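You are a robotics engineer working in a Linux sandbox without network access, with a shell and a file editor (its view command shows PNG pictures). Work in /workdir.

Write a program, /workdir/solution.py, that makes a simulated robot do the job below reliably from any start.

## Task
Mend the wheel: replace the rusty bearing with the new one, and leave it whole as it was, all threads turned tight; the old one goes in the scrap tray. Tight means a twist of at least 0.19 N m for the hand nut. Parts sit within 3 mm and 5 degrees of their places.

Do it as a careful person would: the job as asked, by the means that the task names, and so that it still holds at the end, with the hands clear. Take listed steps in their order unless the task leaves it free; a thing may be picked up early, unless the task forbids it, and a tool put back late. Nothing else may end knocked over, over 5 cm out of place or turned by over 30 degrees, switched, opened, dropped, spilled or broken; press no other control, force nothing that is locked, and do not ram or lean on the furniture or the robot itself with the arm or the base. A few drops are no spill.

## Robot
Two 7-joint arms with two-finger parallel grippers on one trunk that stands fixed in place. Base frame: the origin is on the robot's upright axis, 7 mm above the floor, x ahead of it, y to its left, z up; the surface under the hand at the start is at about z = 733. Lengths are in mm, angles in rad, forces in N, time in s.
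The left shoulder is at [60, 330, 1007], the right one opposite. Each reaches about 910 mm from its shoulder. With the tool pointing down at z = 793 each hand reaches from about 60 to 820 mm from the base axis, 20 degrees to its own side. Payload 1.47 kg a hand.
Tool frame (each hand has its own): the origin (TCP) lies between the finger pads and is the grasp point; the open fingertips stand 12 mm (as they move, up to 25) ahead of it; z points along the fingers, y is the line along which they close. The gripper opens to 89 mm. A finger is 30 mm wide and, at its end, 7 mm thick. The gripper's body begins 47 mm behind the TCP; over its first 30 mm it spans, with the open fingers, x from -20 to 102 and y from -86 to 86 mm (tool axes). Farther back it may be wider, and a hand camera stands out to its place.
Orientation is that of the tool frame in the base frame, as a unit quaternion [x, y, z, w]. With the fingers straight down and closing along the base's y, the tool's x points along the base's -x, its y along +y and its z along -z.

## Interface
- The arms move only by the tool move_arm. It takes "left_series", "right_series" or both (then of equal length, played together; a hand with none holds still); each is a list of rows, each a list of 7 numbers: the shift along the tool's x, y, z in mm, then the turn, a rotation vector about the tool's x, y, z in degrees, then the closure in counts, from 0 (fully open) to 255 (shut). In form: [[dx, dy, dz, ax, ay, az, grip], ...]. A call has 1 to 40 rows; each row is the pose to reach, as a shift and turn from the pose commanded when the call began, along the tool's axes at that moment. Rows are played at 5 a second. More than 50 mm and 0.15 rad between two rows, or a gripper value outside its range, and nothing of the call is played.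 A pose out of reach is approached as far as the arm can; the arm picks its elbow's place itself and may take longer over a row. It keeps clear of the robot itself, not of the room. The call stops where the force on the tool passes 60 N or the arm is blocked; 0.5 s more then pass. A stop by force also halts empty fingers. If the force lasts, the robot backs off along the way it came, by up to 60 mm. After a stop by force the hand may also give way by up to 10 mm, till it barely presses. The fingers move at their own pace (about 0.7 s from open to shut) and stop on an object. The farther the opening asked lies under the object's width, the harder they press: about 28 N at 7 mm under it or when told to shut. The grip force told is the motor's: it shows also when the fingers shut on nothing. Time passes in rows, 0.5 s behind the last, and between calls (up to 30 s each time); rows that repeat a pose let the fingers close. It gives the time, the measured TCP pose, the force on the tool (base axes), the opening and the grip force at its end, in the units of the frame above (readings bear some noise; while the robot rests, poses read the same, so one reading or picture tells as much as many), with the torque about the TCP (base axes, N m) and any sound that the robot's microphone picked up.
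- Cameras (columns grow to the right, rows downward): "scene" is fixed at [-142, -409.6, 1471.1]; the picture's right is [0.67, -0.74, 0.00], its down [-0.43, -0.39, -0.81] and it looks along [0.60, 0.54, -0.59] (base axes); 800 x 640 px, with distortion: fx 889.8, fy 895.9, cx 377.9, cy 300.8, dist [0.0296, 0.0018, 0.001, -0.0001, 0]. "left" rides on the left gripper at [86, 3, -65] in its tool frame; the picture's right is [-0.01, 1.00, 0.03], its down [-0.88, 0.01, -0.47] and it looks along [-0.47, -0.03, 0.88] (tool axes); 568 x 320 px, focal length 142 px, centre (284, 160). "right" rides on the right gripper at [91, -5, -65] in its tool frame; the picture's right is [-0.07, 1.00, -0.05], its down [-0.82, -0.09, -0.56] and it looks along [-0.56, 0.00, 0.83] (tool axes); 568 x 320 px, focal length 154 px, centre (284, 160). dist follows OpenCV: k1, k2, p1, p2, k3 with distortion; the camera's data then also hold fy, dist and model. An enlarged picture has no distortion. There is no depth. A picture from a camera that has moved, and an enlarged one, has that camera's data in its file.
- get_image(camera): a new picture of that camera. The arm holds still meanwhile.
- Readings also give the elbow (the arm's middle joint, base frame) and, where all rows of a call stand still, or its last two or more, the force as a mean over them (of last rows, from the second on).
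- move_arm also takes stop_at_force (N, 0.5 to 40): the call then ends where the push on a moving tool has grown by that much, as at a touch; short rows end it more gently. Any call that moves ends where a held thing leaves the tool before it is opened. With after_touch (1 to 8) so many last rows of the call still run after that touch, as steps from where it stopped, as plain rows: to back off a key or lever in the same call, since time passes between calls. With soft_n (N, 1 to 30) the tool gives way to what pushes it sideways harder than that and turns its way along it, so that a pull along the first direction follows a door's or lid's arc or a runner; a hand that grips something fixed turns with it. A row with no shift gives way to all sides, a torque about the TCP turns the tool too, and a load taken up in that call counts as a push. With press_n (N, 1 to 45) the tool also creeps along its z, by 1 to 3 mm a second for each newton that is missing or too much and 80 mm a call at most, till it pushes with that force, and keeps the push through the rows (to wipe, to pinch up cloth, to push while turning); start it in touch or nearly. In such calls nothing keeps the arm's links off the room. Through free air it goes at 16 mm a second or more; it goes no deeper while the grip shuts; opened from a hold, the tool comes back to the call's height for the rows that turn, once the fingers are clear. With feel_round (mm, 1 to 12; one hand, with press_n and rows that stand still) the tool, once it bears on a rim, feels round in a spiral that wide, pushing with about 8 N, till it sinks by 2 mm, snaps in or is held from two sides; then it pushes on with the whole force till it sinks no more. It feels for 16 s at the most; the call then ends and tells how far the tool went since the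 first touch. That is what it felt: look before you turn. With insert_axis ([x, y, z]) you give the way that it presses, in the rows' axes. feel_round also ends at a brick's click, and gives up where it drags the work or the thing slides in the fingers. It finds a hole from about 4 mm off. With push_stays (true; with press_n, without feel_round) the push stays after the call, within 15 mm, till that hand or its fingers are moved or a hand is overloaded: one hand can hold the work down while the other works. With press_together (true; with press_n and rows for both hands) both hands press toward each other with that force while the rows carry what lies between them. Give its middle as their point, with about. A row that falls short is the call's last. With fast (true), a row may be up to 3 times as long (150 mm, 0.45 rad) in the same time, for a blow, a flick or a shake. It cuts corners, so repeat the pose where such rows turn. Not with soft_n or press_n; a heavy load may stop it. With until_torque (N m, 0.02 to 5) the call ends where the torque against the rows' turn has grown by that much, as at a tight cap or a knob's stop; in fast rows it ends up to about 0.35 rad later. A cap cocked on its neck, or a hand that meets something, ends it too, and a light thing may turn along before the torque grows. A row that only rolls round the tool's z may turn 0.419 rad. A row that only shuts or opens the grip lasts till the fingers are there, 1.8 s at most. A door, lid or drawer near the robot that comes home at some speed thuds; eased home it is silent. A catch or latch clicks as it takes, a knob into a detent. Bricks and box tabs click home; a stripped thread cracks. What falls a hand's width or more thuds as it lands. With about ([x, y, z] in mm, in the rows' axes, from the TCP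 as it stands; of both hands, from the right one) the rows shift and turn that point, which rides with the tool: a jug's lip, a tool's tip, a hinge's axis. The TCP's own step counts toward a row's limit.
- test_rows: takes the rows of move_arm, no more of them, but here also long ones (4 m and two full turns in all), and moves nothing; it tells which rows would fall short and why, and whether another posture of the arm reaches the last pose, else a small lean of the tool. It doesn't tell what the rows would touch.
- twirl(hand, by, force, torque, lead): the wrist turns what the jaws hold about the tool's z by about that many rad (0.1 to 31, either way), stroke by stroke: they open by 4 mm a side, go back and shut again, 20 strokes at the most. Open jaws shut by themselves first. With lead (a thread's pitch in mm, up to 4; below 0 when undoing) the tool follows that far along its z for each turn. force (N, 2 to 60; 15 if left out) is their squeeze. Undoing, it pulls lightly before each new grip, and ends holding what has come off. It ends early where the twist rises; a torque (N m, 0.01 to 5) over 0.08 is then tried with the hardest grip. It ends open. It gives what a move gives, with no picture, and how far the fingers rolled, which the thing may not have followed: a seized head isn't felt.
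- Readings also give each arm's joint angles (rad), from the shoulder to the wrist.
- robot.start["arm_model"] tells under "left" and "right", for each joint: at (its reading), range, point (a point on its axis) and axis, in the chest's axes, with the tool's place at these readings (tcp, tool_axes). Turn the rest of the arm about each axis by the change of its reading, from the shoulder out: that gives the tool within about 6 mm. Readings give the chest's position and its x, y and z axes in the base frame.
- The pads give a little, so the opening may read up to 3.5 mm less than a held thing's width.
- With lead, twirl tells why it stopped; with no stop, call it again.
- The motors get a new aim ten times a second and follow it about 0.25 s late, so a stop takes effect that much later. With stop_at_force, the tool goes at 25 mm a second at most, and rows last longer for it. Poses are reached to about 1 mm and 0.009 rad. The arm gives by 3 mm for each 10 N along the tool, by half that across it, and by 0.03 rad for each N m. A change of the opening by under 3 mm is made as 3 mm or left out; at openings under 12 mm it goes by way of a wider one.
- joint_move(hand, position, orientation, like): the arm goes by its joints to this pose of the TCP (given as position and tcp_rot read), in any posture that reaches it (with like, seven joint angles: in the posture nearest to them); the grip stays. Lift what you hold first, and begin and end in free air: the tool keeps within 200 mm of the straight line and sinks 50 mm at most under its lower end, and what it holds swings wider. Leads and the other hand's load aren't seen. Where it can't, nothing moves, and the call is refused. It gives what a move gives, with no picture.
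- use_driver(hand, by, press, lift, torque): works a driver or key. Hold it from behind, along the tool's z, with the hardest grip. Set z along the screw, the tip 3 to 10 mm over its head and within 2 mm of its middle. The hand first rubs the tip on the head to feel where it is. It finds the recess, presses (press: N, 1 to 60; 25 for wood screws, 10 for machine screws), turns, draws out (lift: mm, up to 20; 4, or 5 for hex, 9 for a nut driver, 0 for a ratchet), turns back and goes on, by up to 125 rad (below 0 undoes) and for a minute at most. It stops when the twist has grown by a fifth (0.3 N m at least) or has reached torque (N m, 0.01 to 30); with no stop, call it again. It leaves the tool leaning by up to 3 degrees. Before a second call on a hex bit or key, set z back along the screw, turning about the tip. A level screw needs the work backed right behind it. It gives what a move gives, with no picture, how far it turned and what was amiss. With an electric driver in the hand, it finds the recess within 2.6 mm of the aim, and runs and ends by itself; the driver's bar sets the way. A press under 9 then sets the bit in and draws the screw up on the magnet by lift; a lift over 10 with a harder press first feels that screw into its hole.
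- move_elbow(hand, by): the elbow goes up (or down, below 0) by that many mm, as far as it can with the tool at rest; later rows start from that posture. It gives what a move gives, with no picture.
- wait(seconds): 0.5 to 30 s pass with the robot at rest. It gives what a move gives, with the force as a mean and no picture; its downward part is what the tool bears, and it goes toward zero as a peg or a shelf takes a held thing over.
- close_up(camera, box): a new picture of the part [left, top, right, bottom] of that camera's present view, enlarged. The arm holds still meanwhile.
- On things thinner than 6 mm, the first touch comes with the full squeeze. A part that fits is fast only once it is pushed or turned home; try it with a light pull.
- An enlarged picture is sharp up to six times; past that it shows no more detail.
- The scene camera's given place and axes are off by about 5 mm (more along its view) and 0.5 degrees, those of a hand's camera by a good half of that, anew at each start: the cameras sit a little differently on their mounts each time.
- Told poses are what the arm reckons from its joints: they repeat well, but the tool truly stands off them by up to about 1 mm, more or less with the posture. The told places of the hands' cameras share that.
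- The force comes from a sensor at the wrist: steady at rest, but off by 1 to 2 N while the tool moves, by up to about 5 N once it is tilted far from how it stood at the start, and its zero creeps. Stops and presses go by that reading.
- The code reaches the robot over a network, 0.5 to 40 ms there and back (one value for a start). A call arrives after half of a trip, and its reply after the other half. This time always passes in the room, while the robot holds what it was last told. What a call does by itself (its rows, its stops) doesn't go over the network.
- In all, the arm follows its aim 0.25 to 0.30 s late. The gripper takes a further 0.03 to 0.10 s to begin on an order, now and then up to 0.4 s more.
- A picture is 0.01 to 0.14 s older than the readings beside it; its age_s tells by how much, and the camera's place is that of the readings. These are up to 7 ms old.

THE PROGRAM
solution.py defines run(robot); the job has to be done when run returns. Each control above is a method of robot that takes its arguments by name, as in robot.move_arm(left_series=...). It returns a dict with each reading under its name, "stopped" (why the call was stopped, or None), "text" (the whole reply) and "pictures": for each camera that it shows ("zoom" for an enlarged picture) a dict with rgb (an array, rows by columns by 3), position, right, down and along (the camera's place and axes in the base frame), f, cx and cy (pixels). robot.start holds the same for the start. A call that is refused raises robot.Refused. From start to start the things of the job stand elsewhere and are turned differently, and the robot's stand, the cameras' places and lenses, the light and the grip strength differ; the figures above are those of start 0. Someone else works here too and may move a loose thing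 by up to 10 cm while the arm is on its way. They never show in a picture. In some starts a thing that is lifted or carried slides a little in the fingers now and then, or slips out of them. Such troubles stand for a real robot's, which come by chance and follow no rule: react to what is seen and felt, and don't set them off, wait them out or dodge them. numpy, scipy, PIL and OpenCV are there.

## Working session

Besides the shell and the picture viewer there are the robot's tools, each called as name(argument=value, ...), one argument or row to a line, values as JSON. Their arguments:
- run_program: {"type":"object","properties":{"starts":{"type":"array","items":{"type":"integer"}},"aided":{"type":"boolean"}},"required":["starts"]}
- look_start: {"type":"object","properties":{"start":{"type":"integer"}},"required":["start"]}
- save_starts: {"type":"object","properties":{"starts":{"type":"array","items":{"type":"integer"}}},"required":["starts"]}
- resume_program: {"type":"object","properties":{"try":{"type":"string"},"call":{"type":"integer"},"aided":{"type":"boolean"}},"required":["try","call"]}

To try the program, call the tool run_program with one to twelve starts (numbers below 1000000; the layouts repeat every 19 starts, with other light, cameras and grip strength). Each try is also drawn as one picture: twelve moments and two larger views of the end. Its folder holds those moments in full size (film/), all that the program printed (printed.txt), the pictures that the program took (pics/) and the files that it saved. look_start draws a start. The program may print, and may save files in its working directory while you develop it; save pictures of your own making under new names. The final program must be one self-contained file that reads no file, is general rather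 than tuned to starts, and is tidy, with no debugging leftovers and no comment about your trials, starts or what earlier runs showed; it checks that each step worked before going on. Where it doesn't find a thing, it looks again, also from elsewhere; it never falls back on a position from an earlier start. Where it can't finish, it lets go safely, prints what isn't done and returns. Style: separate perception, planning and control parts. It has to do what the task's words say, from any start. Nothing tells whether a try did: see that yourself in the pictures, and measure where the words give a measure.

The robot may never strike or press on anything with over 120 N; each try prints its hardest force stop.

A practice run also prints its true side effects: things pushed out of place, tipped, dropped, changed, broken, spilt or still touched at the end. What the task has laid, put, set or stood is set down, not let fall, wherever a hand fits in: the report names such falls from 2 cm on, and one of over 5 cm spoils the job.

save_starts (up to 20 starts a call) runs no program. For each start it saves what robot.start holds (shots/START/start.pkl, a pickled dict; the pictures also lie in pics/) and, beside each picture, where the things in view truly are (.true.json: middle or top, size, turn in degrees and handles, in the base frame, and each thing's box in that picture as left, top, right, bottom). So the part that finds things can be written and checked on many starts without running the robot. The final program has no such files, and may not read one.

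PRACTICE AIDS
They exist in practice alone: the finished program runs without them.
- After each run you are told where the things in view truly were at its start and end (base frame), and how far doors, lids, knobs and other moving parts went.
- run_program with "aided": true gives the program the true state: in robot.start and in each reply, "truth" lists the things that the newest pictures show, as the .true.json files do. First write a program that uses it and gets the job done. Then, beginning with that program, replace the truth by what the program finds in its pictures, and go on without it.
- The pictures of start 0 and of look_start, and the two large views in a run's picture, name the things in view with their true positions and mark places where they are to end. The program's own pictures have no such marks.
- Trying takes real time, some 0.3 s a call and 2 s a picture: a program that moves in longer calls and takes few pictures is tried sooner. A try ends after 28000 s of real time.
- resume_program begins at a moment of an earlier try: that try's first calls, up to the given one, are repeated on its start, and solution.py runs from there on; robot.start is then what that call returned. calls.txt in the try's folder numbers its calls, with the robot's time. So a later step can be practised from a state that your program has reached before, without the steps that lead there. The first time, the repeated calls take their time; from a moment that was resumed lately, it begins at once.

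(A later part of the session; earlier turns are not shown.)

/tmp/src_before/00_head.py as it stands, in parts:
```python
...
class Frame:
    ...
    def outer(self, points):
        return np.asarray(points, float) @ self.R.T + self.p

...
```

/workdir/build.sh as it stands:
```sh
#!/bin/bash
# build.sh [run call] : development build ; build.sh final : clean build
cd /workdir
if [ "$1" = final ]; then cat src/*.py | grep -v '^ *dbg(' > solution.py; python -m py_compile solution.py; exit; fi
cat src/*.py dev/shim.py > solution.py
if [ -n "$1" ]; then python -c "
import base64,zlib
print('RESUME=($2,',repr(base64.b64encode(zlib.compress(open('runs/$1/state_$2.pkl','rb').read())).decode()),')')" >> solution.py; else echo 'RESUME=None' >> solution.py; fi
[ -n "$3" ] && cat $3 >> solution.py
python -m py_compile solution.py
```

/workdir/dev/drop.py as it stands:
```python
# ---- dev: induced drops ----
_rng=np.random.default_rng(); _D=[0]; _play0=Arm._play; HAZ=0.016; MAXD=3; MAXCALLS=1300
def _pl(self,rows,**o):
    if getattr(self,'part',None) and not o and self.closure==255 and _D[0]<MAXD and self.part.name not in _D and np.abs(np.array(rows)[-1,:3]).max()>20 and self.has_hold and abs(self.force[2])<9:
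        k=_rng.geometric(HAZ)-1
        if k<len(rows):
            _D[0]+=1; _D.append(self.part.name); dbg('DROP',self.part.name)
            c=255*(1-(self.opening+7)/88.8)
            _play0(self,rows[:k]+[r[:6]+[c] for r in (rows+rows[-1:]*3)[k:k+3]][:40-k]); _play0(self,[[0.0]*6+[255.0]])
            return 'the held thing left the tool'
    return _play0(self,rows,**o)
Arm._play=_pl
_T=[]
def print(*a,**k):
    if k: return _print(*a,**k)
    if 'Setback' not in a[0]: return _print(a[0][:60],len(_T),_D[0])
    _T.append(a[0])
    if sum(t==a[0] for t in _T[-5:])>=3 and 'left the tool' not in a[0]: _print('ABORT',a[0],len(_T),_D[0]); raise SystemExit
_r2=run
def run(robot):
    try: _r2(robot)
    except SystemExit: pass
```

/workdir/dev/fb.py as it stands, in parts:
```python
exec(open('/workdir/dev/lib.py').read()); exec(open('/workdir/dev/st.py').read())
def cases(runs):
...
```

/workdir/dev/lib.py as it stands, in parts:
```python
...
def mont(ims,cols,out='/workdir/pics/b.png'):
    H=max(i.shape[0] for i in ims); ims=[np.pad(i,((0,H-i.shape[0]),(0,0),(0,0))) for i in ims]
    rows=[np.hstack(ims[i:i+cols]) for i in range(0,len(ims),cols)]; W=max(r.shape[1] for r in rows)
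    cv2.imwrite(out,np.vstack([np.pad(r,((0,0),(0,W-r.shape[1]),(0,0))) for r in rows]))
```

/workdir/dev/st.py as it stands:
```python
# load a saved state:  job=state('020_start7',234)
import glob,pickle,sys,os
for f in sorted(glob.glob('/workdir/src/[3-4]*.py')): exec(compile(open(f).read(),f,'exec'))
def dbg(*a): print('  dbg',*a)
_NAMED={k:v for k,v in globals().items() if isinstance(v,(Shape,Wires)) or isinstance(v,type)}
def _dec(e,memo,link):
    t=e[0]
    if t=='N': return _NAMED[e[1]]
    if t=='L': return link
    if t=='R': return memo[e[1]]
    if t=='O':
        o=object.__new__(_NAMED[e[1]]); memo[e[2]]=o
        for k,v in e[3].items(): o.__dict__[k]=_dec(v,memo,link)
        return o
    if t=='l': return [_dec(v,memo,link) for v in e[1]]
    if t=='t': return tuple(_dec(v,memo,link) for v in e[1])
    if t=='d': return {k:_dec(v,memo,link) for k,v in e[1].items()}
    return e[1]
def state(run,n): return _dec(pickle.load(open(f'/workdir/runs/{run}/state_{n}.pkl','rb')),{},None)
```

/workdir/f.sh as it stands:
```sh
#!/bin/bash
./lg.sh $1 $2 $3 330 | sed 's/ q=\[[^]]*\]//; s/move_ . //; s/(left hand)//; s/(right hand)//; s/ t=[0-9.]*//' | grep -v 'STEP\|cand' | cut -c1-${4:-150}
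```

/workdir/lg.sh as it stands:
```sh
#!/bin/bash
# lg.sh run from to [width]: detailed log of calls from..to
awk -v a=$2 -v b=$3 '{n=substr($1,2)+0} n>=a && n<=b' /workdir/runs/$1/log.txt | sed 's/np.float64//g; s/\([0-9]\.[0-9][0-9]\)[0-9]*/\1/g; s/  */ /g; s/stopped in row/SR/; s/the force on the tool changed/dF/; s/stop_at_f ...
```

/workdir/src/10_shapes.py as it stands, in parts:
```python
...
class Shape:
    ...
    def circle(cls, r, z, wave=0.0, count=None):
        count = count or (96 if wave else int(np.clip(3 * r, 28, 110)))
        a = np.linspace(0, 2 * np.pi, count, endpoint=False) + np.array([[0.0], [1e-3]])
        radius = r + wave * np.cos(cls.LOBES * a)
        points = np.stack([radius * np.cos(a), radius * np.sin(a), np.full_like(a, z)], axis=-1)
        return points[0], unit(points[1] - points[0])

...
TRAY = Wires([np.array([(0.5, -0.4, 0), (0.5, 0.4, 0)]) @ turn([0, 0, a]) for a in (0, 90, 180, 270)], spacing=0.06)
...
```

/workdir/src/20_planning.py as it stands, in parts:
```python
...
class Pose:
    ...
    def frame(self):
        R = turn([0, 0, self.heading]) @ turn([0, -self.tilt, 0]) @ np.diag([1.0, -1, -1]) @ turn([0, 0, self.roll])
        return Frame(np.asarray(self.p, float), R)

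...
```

```bash
cd /workdir; cat > ev.sh <<'E'
#!/bin/bash
grep -E "DROP|drag|rescue Pose|TROUBLE|fallen|found${2:+|$2}" runs/$1/log.txt | sed -E 's/np.float64//g; s/array//g; s/, roll=0.0\).*//; s/Pose\(p=//; s/([0-9]{2})\.[0-9]+/\1/g; s/([0-9]\.[0-9]{2})[0-9]+/\1/g; s/ +/ /g; s/(fallen [a-z ]+\[[^]]*\]) \[[^]]*\]/\1/' | cut -c1-90
E
chmod +x ev.sh; ./ev.sh 038_start153 | grep -v found; ./ev.sh 038_start157 | grep -v found | head -16; sed -i 's/HAZ=0.016; MAXD=3; MAXCALLS=1300/HAZ=0.03; MAXD=5; MAXCALLS=1700/' dev/drop.py; ./build.sh; cat dev/drop.py >> solution.py
```

```text
#114 DROP corner cap
#130 fallen cap [438 -8.58 746] [ 0. -0. 1.] 0.91 3
#130 drag [ 19 -19 0. ] [443 -13 780] -41
#144 fallen cap [451 -21 745] [ 0.01 -0. 1. ] 0.9 3
#144 rescue ([451, -21, 767 ]), heading=-81, tilt=0
#234 DROP corner nut
#250 fallen nut [437 -6.88 742 ] [-0.05 -0.01 1. ] 0.61 3
#250 drag [ 19 -19 0. ] [442 -11 775] -0.21
#269 fallen nut [455 -26 742] [0.01 0.04 1. ] 0.58 3
#269 rescue ([461, -31, 761]), heading=-42, tilt=0
#299 DROP corner washer
#315 fallen washer [451 -60 738 ] [0. 0.02 1. ] 0.95 3
#315 rescue ([451, -60, 759]), heading=-178, tilt=0
#423 fallen nut [505 244 738] [-0.08 0.01 1. ] 0.73 3
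#445 fallen nut [505 244 738] [-0.08 0.01 1. ] 0.74 3
#467 fallen nut [504 244 737] [-0.08 0.03 1. ] 0.73 3
#489 fallen nut [504 244 737] [-0.05 0.04 1. ] 0.69 3
#489 rescue ([504 , 244 , 758]), heading=-139, tilt=0
#104 DROP corner cap
#120 fallen cap [411 27 753] [ 0. -0. 1.] 0.97 3
#120 rescue ([411, 27, 775]), heading=-39, tilt=0
#124 TROUBLE the fingers shut to 0 mm, not 26 
#136 fallen cap [397 36 757] [-0.62 0.59 0.52] 0.23 3
#136 TROUBLE the cap is not where it seemed to be 
#160 fallen cap [411 -15 753] [-0.01 -0.01 1. ] 0.97 3
#160 rescue ([411, -15 , 775]), heading=-61, tilt=0
#261 DROP corner nut
#284 fallen nut [411 -35 750] [0. 0. 1.] 0.5 3
#284 drag [ 0. 28. 0.] [411 -28 781] -45
#298 fallen nut [411 -8.25 750] [-0.07 0.02 1. ] 0.64 3
#298 rescue ([410. , -0.49, 770 ]), heading=-76, tilt=0
#327 DROP corner washer
#343 fallen washer [409 36 745] [ 0.04 -0. 1. ] 0.85 3
#343 drag [ 0. -28. 0.] [409 29 774] 135
```

run_program(
  starts=[154,155,158,159,160,161,162,163,164,167],
)

```text
start 154: the program ran to its end; ended at 704 s after 518 calls; force stops 0; side effects: none; picture: runs/039_start154/film.png
truly, at the start (base frame, mm): tyred wheel middle [613.0, 7.0, 816.0], turned -134.0 degrees; bearing middle [438.0, 132.0, 751.0], turned 46.0 degrees; thrust washer middle [613.0, 7.0, 851.0], turned -134.0 degrees; hand nut middle [613.0, 7.0, 860.0], turned 11.0 degrees; axle cap middle [613.0, 7.0, 876.0], turned -134.0 degrees; rusty bearing middle [613.0, 7.0, 840.0], turned -134.0 degrees; scrap tray top [542.0, -107.0, 745.0], turned 19.0 degrees; scrap tray middle [542.0, -107.0, 755.0], turned 19.0 degrees; leaflet middle [769.0, -207.0, 880.0], turned -130.0 degrees
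truly, at the end (base frame, mm): tyred wheel middle [613.0, 7.0, 816.0], turned -131.0 degrees; bearing middle [614.0, 7.0, 840.0], turned 68.0 degrees; thrust washer middle [613.0, 7.0, 851.0], turned -136.0 degrees; hand nut middle [613.0, 7.0, 860.0], turned 24.0 degrees; axle cap middle [613.0, 7.0, 876.0], turned -58.0 degrees; rusty bearing middle [541.0, -114.0, 755.0], turned 94.0 degrees; scrap tray top [542.0, -107.0, 745.0], turned 19.0 degrees
The wheel is mended. 5 3

start 155: the program ran to its end; ended at 815 s after 743 calls; force stops 0; side effects: hub block was pushed out of place; picture: runs/039_start155/film.png
truly, at the start (base frame, mm): bearing middle [390.0, -25.0, 742.0], turned 157.0 degrees; tyred wheel middle [613.0, 33.0, 809.0], turned -133.0 degrees; bearing middle [613.0, 33.0, 833.0], turned -133.0 degrees; thrust washer middle [613.0, 33.0, 844.0], turned -133.0 degrees; hand nut middle [613.0, 33.0, 854.0], turned 49.0 degrees; axle cap middle [613.0, 33.0, 870.0], turned -133.0 degrees; scrap tray top [516.0, 100.0, 736.0], turned -51.0 degrees; scrap tray middle [516.0, 100.0, 748.0], turned -51.0 degrees
truly, at the end (base frame, mm): tyred wheel middle [614.0, 32.0, 809.0], turned -133.0 degrees; bearing middle [614.0, 33.0, 833.0], turned -133.0 degrees; thrust washer middle [614.0, 33.0, 845.0], turned -133.0 degrees; hand nut middle [613.0, 33.0, 853.0], turned -17.0 degrees; axle cap middle [613.0, 33.0, 870.0], turned -133.0 degrees; rusty bearing middle [516.0, 98.0, 746.0], turned -142.0 degrees; scrap tray top [516.0, 100.0, 736.0], turned -51.0 degrees; door middle [288.0, -913.0, 991.0], turned to 0.0 degrees (shut 0.0, open 100.0)
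truly, parts that move: door turns from 0 (shut) to 100 (open) degrees: 0 at the start, 0 to 0 on the way, 0 at the end
The wheel is mended. 4 2

start 158: the program ran to its end; ended at 457 s after 380 calls; force stops 0; side effects: none; picture: runs/039_start158/film.png
truly, at the start (base frame, mm): bearing middle [512.0, 58.0, 752.0], turned 39.0 degrees; tyred wheel middle [690.0, 72.0, 820.0], turned -89.0 degrees; bearing middle [690.0, 72.0, 844.0], turned -89.0 degrees; thrust washer middle [690.0, 72.0, 856.0], turned -89.0 degrees; hand nut middle [690.0, 72.0, 865.0], turned 47.0 degrees; axle cap middle [690.0, 72.0, 881.0], turned -89.0 degrees; scrap tray top [720.0, -71.0, 746.0], turned -26.0 degrees
truly, at the end (base frame, mm): bearing middle [690.0, 73.0, 796.0], turned 43.0 degrees; brass spacer middle [501.0, 49.0, 757.0], turned -14.0 degrees; tyred wheel middle [540.0, -79.0, 767.0], turned -107.0 degrees; bearing middle [650.0, 272.0, 752.0], turned -73.0 degrees; thrust washer middle [583.0, 211.0, 752.0], turned -82.0 degrees; hand nut middle [539.0, 131.0, 749.0], turned 49.0 degrees; axle cap middle [678.0, 203.0, 752.0], turned -8.0 degrees; rusty bearing middle [715.0, -74.0, 756.0], turned -69.0 degrees; scrap tray top [720.0, -71.0, 746.0], turned -25.0 degrees; wood block middle [614.0, 154.0, 750.0], turned -146.0 degrees; scrap tray middle [720.0, -71.0, 758.0], turned -25.0 degrees; leaflet middle [937.0, 60.0, 897.0], turned -87.0 degrees
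ABORT Setback: the spacer is not where it seemed to be 5 2

start 159: the program ran to its end; ended at 863 s after 747 calls; force stops 0; side effects: none; picture: runs/039_start159/film.png
truly, at the start (base frame, mm): bearing middle [362.0, -114.0, 747.0], turned -168.0 degrees; tyred wheel middle [483.0, 36.0, 812.0], turned -92.0 degrees; thrust washer middle [483.0, 36.0, 846.0], turned -92.0 degrees; hand nut middle [483.0, 36.0, 855.0], turned -92.0 degrees; axle cap middle [483.0, 36.0, 871.0], turned -92.0 degrees; scrap tray top [483.0, -96.0, 742.0], turned 13.0 degrees; wood block middle [385.0, 209.0, 745.0], turned -74.0 degrees; scrap tray middle [483.0, -96.0, 754.0], turned 13.0 degrees; leaflet middle [701.0, 15.0, 882.0], turned -89.0 degrees
truly, at the end (base frame, mm): tyred wheel middle [483.0, 36.0, 812.0], turned -72.0 degrees; bearing middle [483.0, 35.0, 835.0], turned 7.0 degrees; thrust washer middle [482.0, 36.0, 846.0], turned -49.0 degrees; hand nut middle [483.0, 36.0, 855.0], turned -85.0 degrees; axle cap middle [483.0, 36.0, 871.0], turned -101.0 degrees; rusty bearing middle [480.0, -95.0, 751.0], turned -102.0 degrees; scrap tray top [483.0, -96.0, 742.0], turned 13.0 degrees; touch-up caddy middle [402.0, 495.0, 763.0], turned -94.0 degrees; wood block middle [385.0, 209.0, 745.0], turned -74.0 degrees
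The wheel is mended. 8 5

start 160: the program ran to its end; ended at 616 s after 527 calls; force stops 0; side effects: none; picture: runs/039_start160/film.png
truly, at the start (base frame, mm): tyred wheel middle [501.0, 9.0, 813.0], turned -86.0 degrees; bearing middle [298.0, -112.0, 746.0], turned -54.0 degrees; thrust washer middle [501.0, 9.0, 848.0], turned -86.0 degrees; hand nut middle [501.0, 9.0, 857.0], turned -86.0 degrees; axle cap middle [501.0, 9.0, 873.0], turned -86.0 degrees; rusty bearing middle [501.0, 9.0, 837.0], turned -86.0 degrees; scrap tray top [496.0, -147.0, 740.0], turned -37.0 degrees; scrap tray middle [496.0, -147.0, 751.0], turned -37.0 degrees; wood block middle [428.0, 100.0, 744.0], turned -105.0 degrees
truly, at the end (base frame, mm): tyred wheel middle [501.0, 9.0, 813.0], turned -86.0 degrees; bearing middle [501.0, 9.0, 837.0], turned 155.0 degrees; thrust washer middle [500.0, 10.0, 848.0], turned -170.0 degrees; hand nut middle [501.0, 9.0, 857.0], turned 72.0 degrees; axle cap middle [501.0, 9.0, 873.0], turned -102.0 degrees; rusty bearing middle [499.0, -147.0, 750.0], turned -88.0 degrees; scrap tray top [496.0, -147.0, 740.0], turned -37.0 degrees; touch-up caddy middle [389.0, 473.0, 760.0], turned -87.0 degrees
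The wheel is mended. 3 3

start 161: the program ran to its end; ended at 905 s after 689 calls; force stops 0; side effects: none; picture: runs/039_start161/film.png
truly, at the start (base frame, mm): bearing middle [438.0, -41.0, 752.0], turned 160.0 degrees; tyred wheel middle [525.0, 93.0, 821.0], turned -87.0 degrees; bearing middle [525.0, 93.0, 846.0], turned -87.0 degrees; thrust washer middle [525.0, 93.0, 858.0], turned -87.0 degrees; hand nut middle [525.0, 93.0, 867.0], turned -87.0 degrees; axle cap middle [525.0, 93.0, 884.0], turned -87.0 degrees; scrap tray top [559.0, -20.0, 746.0], turned -177.0 degrees; wood block middle [367.0, 215.0, 750.0], turned -132.0 degrees
truly, at the end (base frame, mm): tyred wheel middle [524.0, 93.0, 821.0], turned -80.0 degrees; thrust washer middle [524.0, 93.0, 858.0], turned -49.0 degrees; hand nut middle [525.0, 93.0, 867.0], turned -5.0 degrees; axle cap middle [525.0, 93.0, 884.0], turned -176.0 degrees; rusty bearing middle [560.0, -19.0, 756.0], turned -95.0 degrees; scrap tray top [559.0, -20.0, 746.0], turned -177.0 degrees; touch-up caddy middle [457.0, 552.0, 768.0], turned -81.0 degrees; wood block middle [367.0, 215.0, 750.0], turned -132.0 degrees
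The wheel is mended. 5 4

start 162: the program ran to its end; ended at 717 s after 588 calls; force stops 0; side effects: hub wheel is still touched; picture: runs/039_start162/film.png
truly, at the start (base frame, mm): bearing middle [499.0, -149.0, 751.0], turned -61.0 degrees; tyred wheel middle [558.0, -26.0, 819.0], turned -90.0 degrees; bearing middle [558.0, -26.0, 843.0], turned -90.0 degrees; thrust washer middle [558.0, -26.0, 854.0], turned -90.0 degrees; hand nut middle [558.0, -26.0, 863.0], turned -90.0 degrees; axle cap middle [558.0, -26.0, 880.0], turned -90.0 degrees; scrap tray top [378.0, -201.0, 745.0], turned 172.0 degrees; wood block middle [410.0, 59.0, 748.0], turned -49.0 degrees; scrap tray middle [378.0, -201.0, 757.0], turned 172.0 degrees
truly, at the end (base frame, mm): bearing middle [558.0, -25.0, 794.0], turned -11.0 degrees; brass spacer middle [558.0, -25.0, 818.0], turned 135.0 degrees; tyred wheel middle [559.0, -25.0, 819.0], turned -103.0 degrees; bearing middle [558.0, -25.0, 843.0], turned -104.0 degrees; thrust washer middle [559.0, -25.0, 854.0], turned -90.0 degrees; hand nut middle [439.0, -76.0, 748.0], turned 116.0 degrees; axle cap middle [556.0, 131.0, 754.0], turned 74.0 degrees; rusty bearing middle [377.0, -200.0, 755.0], turned -90.0 degrees; scrap tray top [378.0, -201.0, 745.0], turned 172.0 degrees; wood block middle [408.0, 60.0, 748.0], turned -49.0 degrees; scrap tray middle [378.0, -201.0, 757.0], turned 172.0 degrees; leaflet middle [760.0, 40.0, 877.0], turned -96.0 degrees; touch-up caddy middle [527.0, 477.0, 766.0], turned -64.0 degrees
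ABORT Setback: a finger met something beside the nut 8 5

start 163: the program ran to its end; ended at 585 s after 495 calls; force stops 0; side effects: none; picture: runs/039_start163/film.png
truly, at the start (base frame, mm): tyred wheel middle [534.0, 43.0, 813.0], turned -88.0 degrees; bearing middle [455.0, -111.0, 744.0], turned 128.0 degrees; thrust washer middle [534.0, 43.0, 850.0], turned -88.0 degrees; hand nut middle [534.0, 43.0, 859.0], turned -88.0 degrees; axle cap middle [534.0, 43.0, 876.0], turned -88.0 degrees; rusty bearing middle [534.0, 43.0, 838.0], turned -88.0 degrees; scrap tray top [559.0, -99.0, 738.0], turned 97.0 degrees; wood block middle [428.0, 192.0, 741.0], turned -55.0 degrees
truly, at the end (base frame, mm): 
The wheel is mended. 2 2

start 164: the program ran to its end; ended at 1172 s after 1024 calls; force stops 0; side effects: none; picture: runs/039_start164/film.png
truly, at the start (base frame, mm): tyred wheel middle [536.0, 79.0, 823.0], turned -93.0 degrees; bearing middle [395.0, -51.0, 755.0], turned 73.0 degrees; thrust washer middle [536.0, 79.0, 858.0], turned -93.0 degrees; hand nut middle [536.0, 79.0, 867.0], turned -93.0 degrees; axle cap middle [536.0, 79.0, 884.0], turned -93.0 degrees; scrap tray top [531.0, -95.0, 750.0], turned -140.0 degrees; wood block middle [480.0, 195.0, 761.0], turned -70.0 degrees; scrap tray middle [531.0, -95.0, 761.0], turned -140.0 degrees; leaflet middle [704.0, 30.0, 879.0], turned -95.0 degrees
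truly, at the end (base frame, mm): 
The wheel is mended. 5 3

start 167: the program ran to its end; ended at 628 s after 496 calls; force stops 0; side effects: hub block is still touched; picture: runs/039_start167/film.png
truly, at the start (base frame, mm): bearing middle [336.0, -132.0, 747.0], turned 32.0 degrees; tyred wheel middle [533.0, -31.0, 813.0], turned -94.0 degrees; bearing middle [533.0, -31.0, 837.0], turned -94.0 degrees; thrust washer middle [533.0, -31.0, 849.0], turned -94.0 degrees; hand nut middle [533.0, -31.0, 857.0], turned -94.0 degrees; axle cap middle [533.0, -31.0, 874.0], turned -94.0 degrees; scrap tray top [519.0, -178.0, 741.0], turned 59.0 degrees; scrap tray middle [519.0, -178.0, 752.0], turned 59.0 degrees; wood block middle [449.0, 114.0, 745.0], turned -78.0 degrees
truly, at the end (base frame, mm): bearing middle [533.0, -31.0, 790.0], turned 28.0 degrees; brass spacer middle [533.0, -31.0, 813.0], turned -96.0 degrees; tyred wheel middle [533.0, -31.0, 813.0], turned -108.0 degrees; bearing middle [533.0, -31.0, 837.0], turned -106.0 degrees; thrust washer middle [532.0, -32.0, 849.0], turned -110.0 degrees; hand nut middle [450.0, 88.0, 743.0], turned 2.0 degrees; axle cap middle [362.0, -119.0, 747.0], turned 95.0 degrees; rusty bearing middle [523.0, -184.0, 751.0], turned -120.0 degrees; scrap tray top [519.0, -178.0, 741.0], turned 59.0 degrees; wood block middle [448.0, 122.0, 745.0], turned -83.0 degrees; scrap tray middle [519.0, -178.0, 752.0], turned 59.0 degrees; leaflet middle [741.0, -47.0, 877.0], turned -93.0 degrees; touch-up caddy middle [553.0, 409.0, 761.0], turned -92.0 degrees
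ABORT Setback: a finger met something beside the nut 9 5
```

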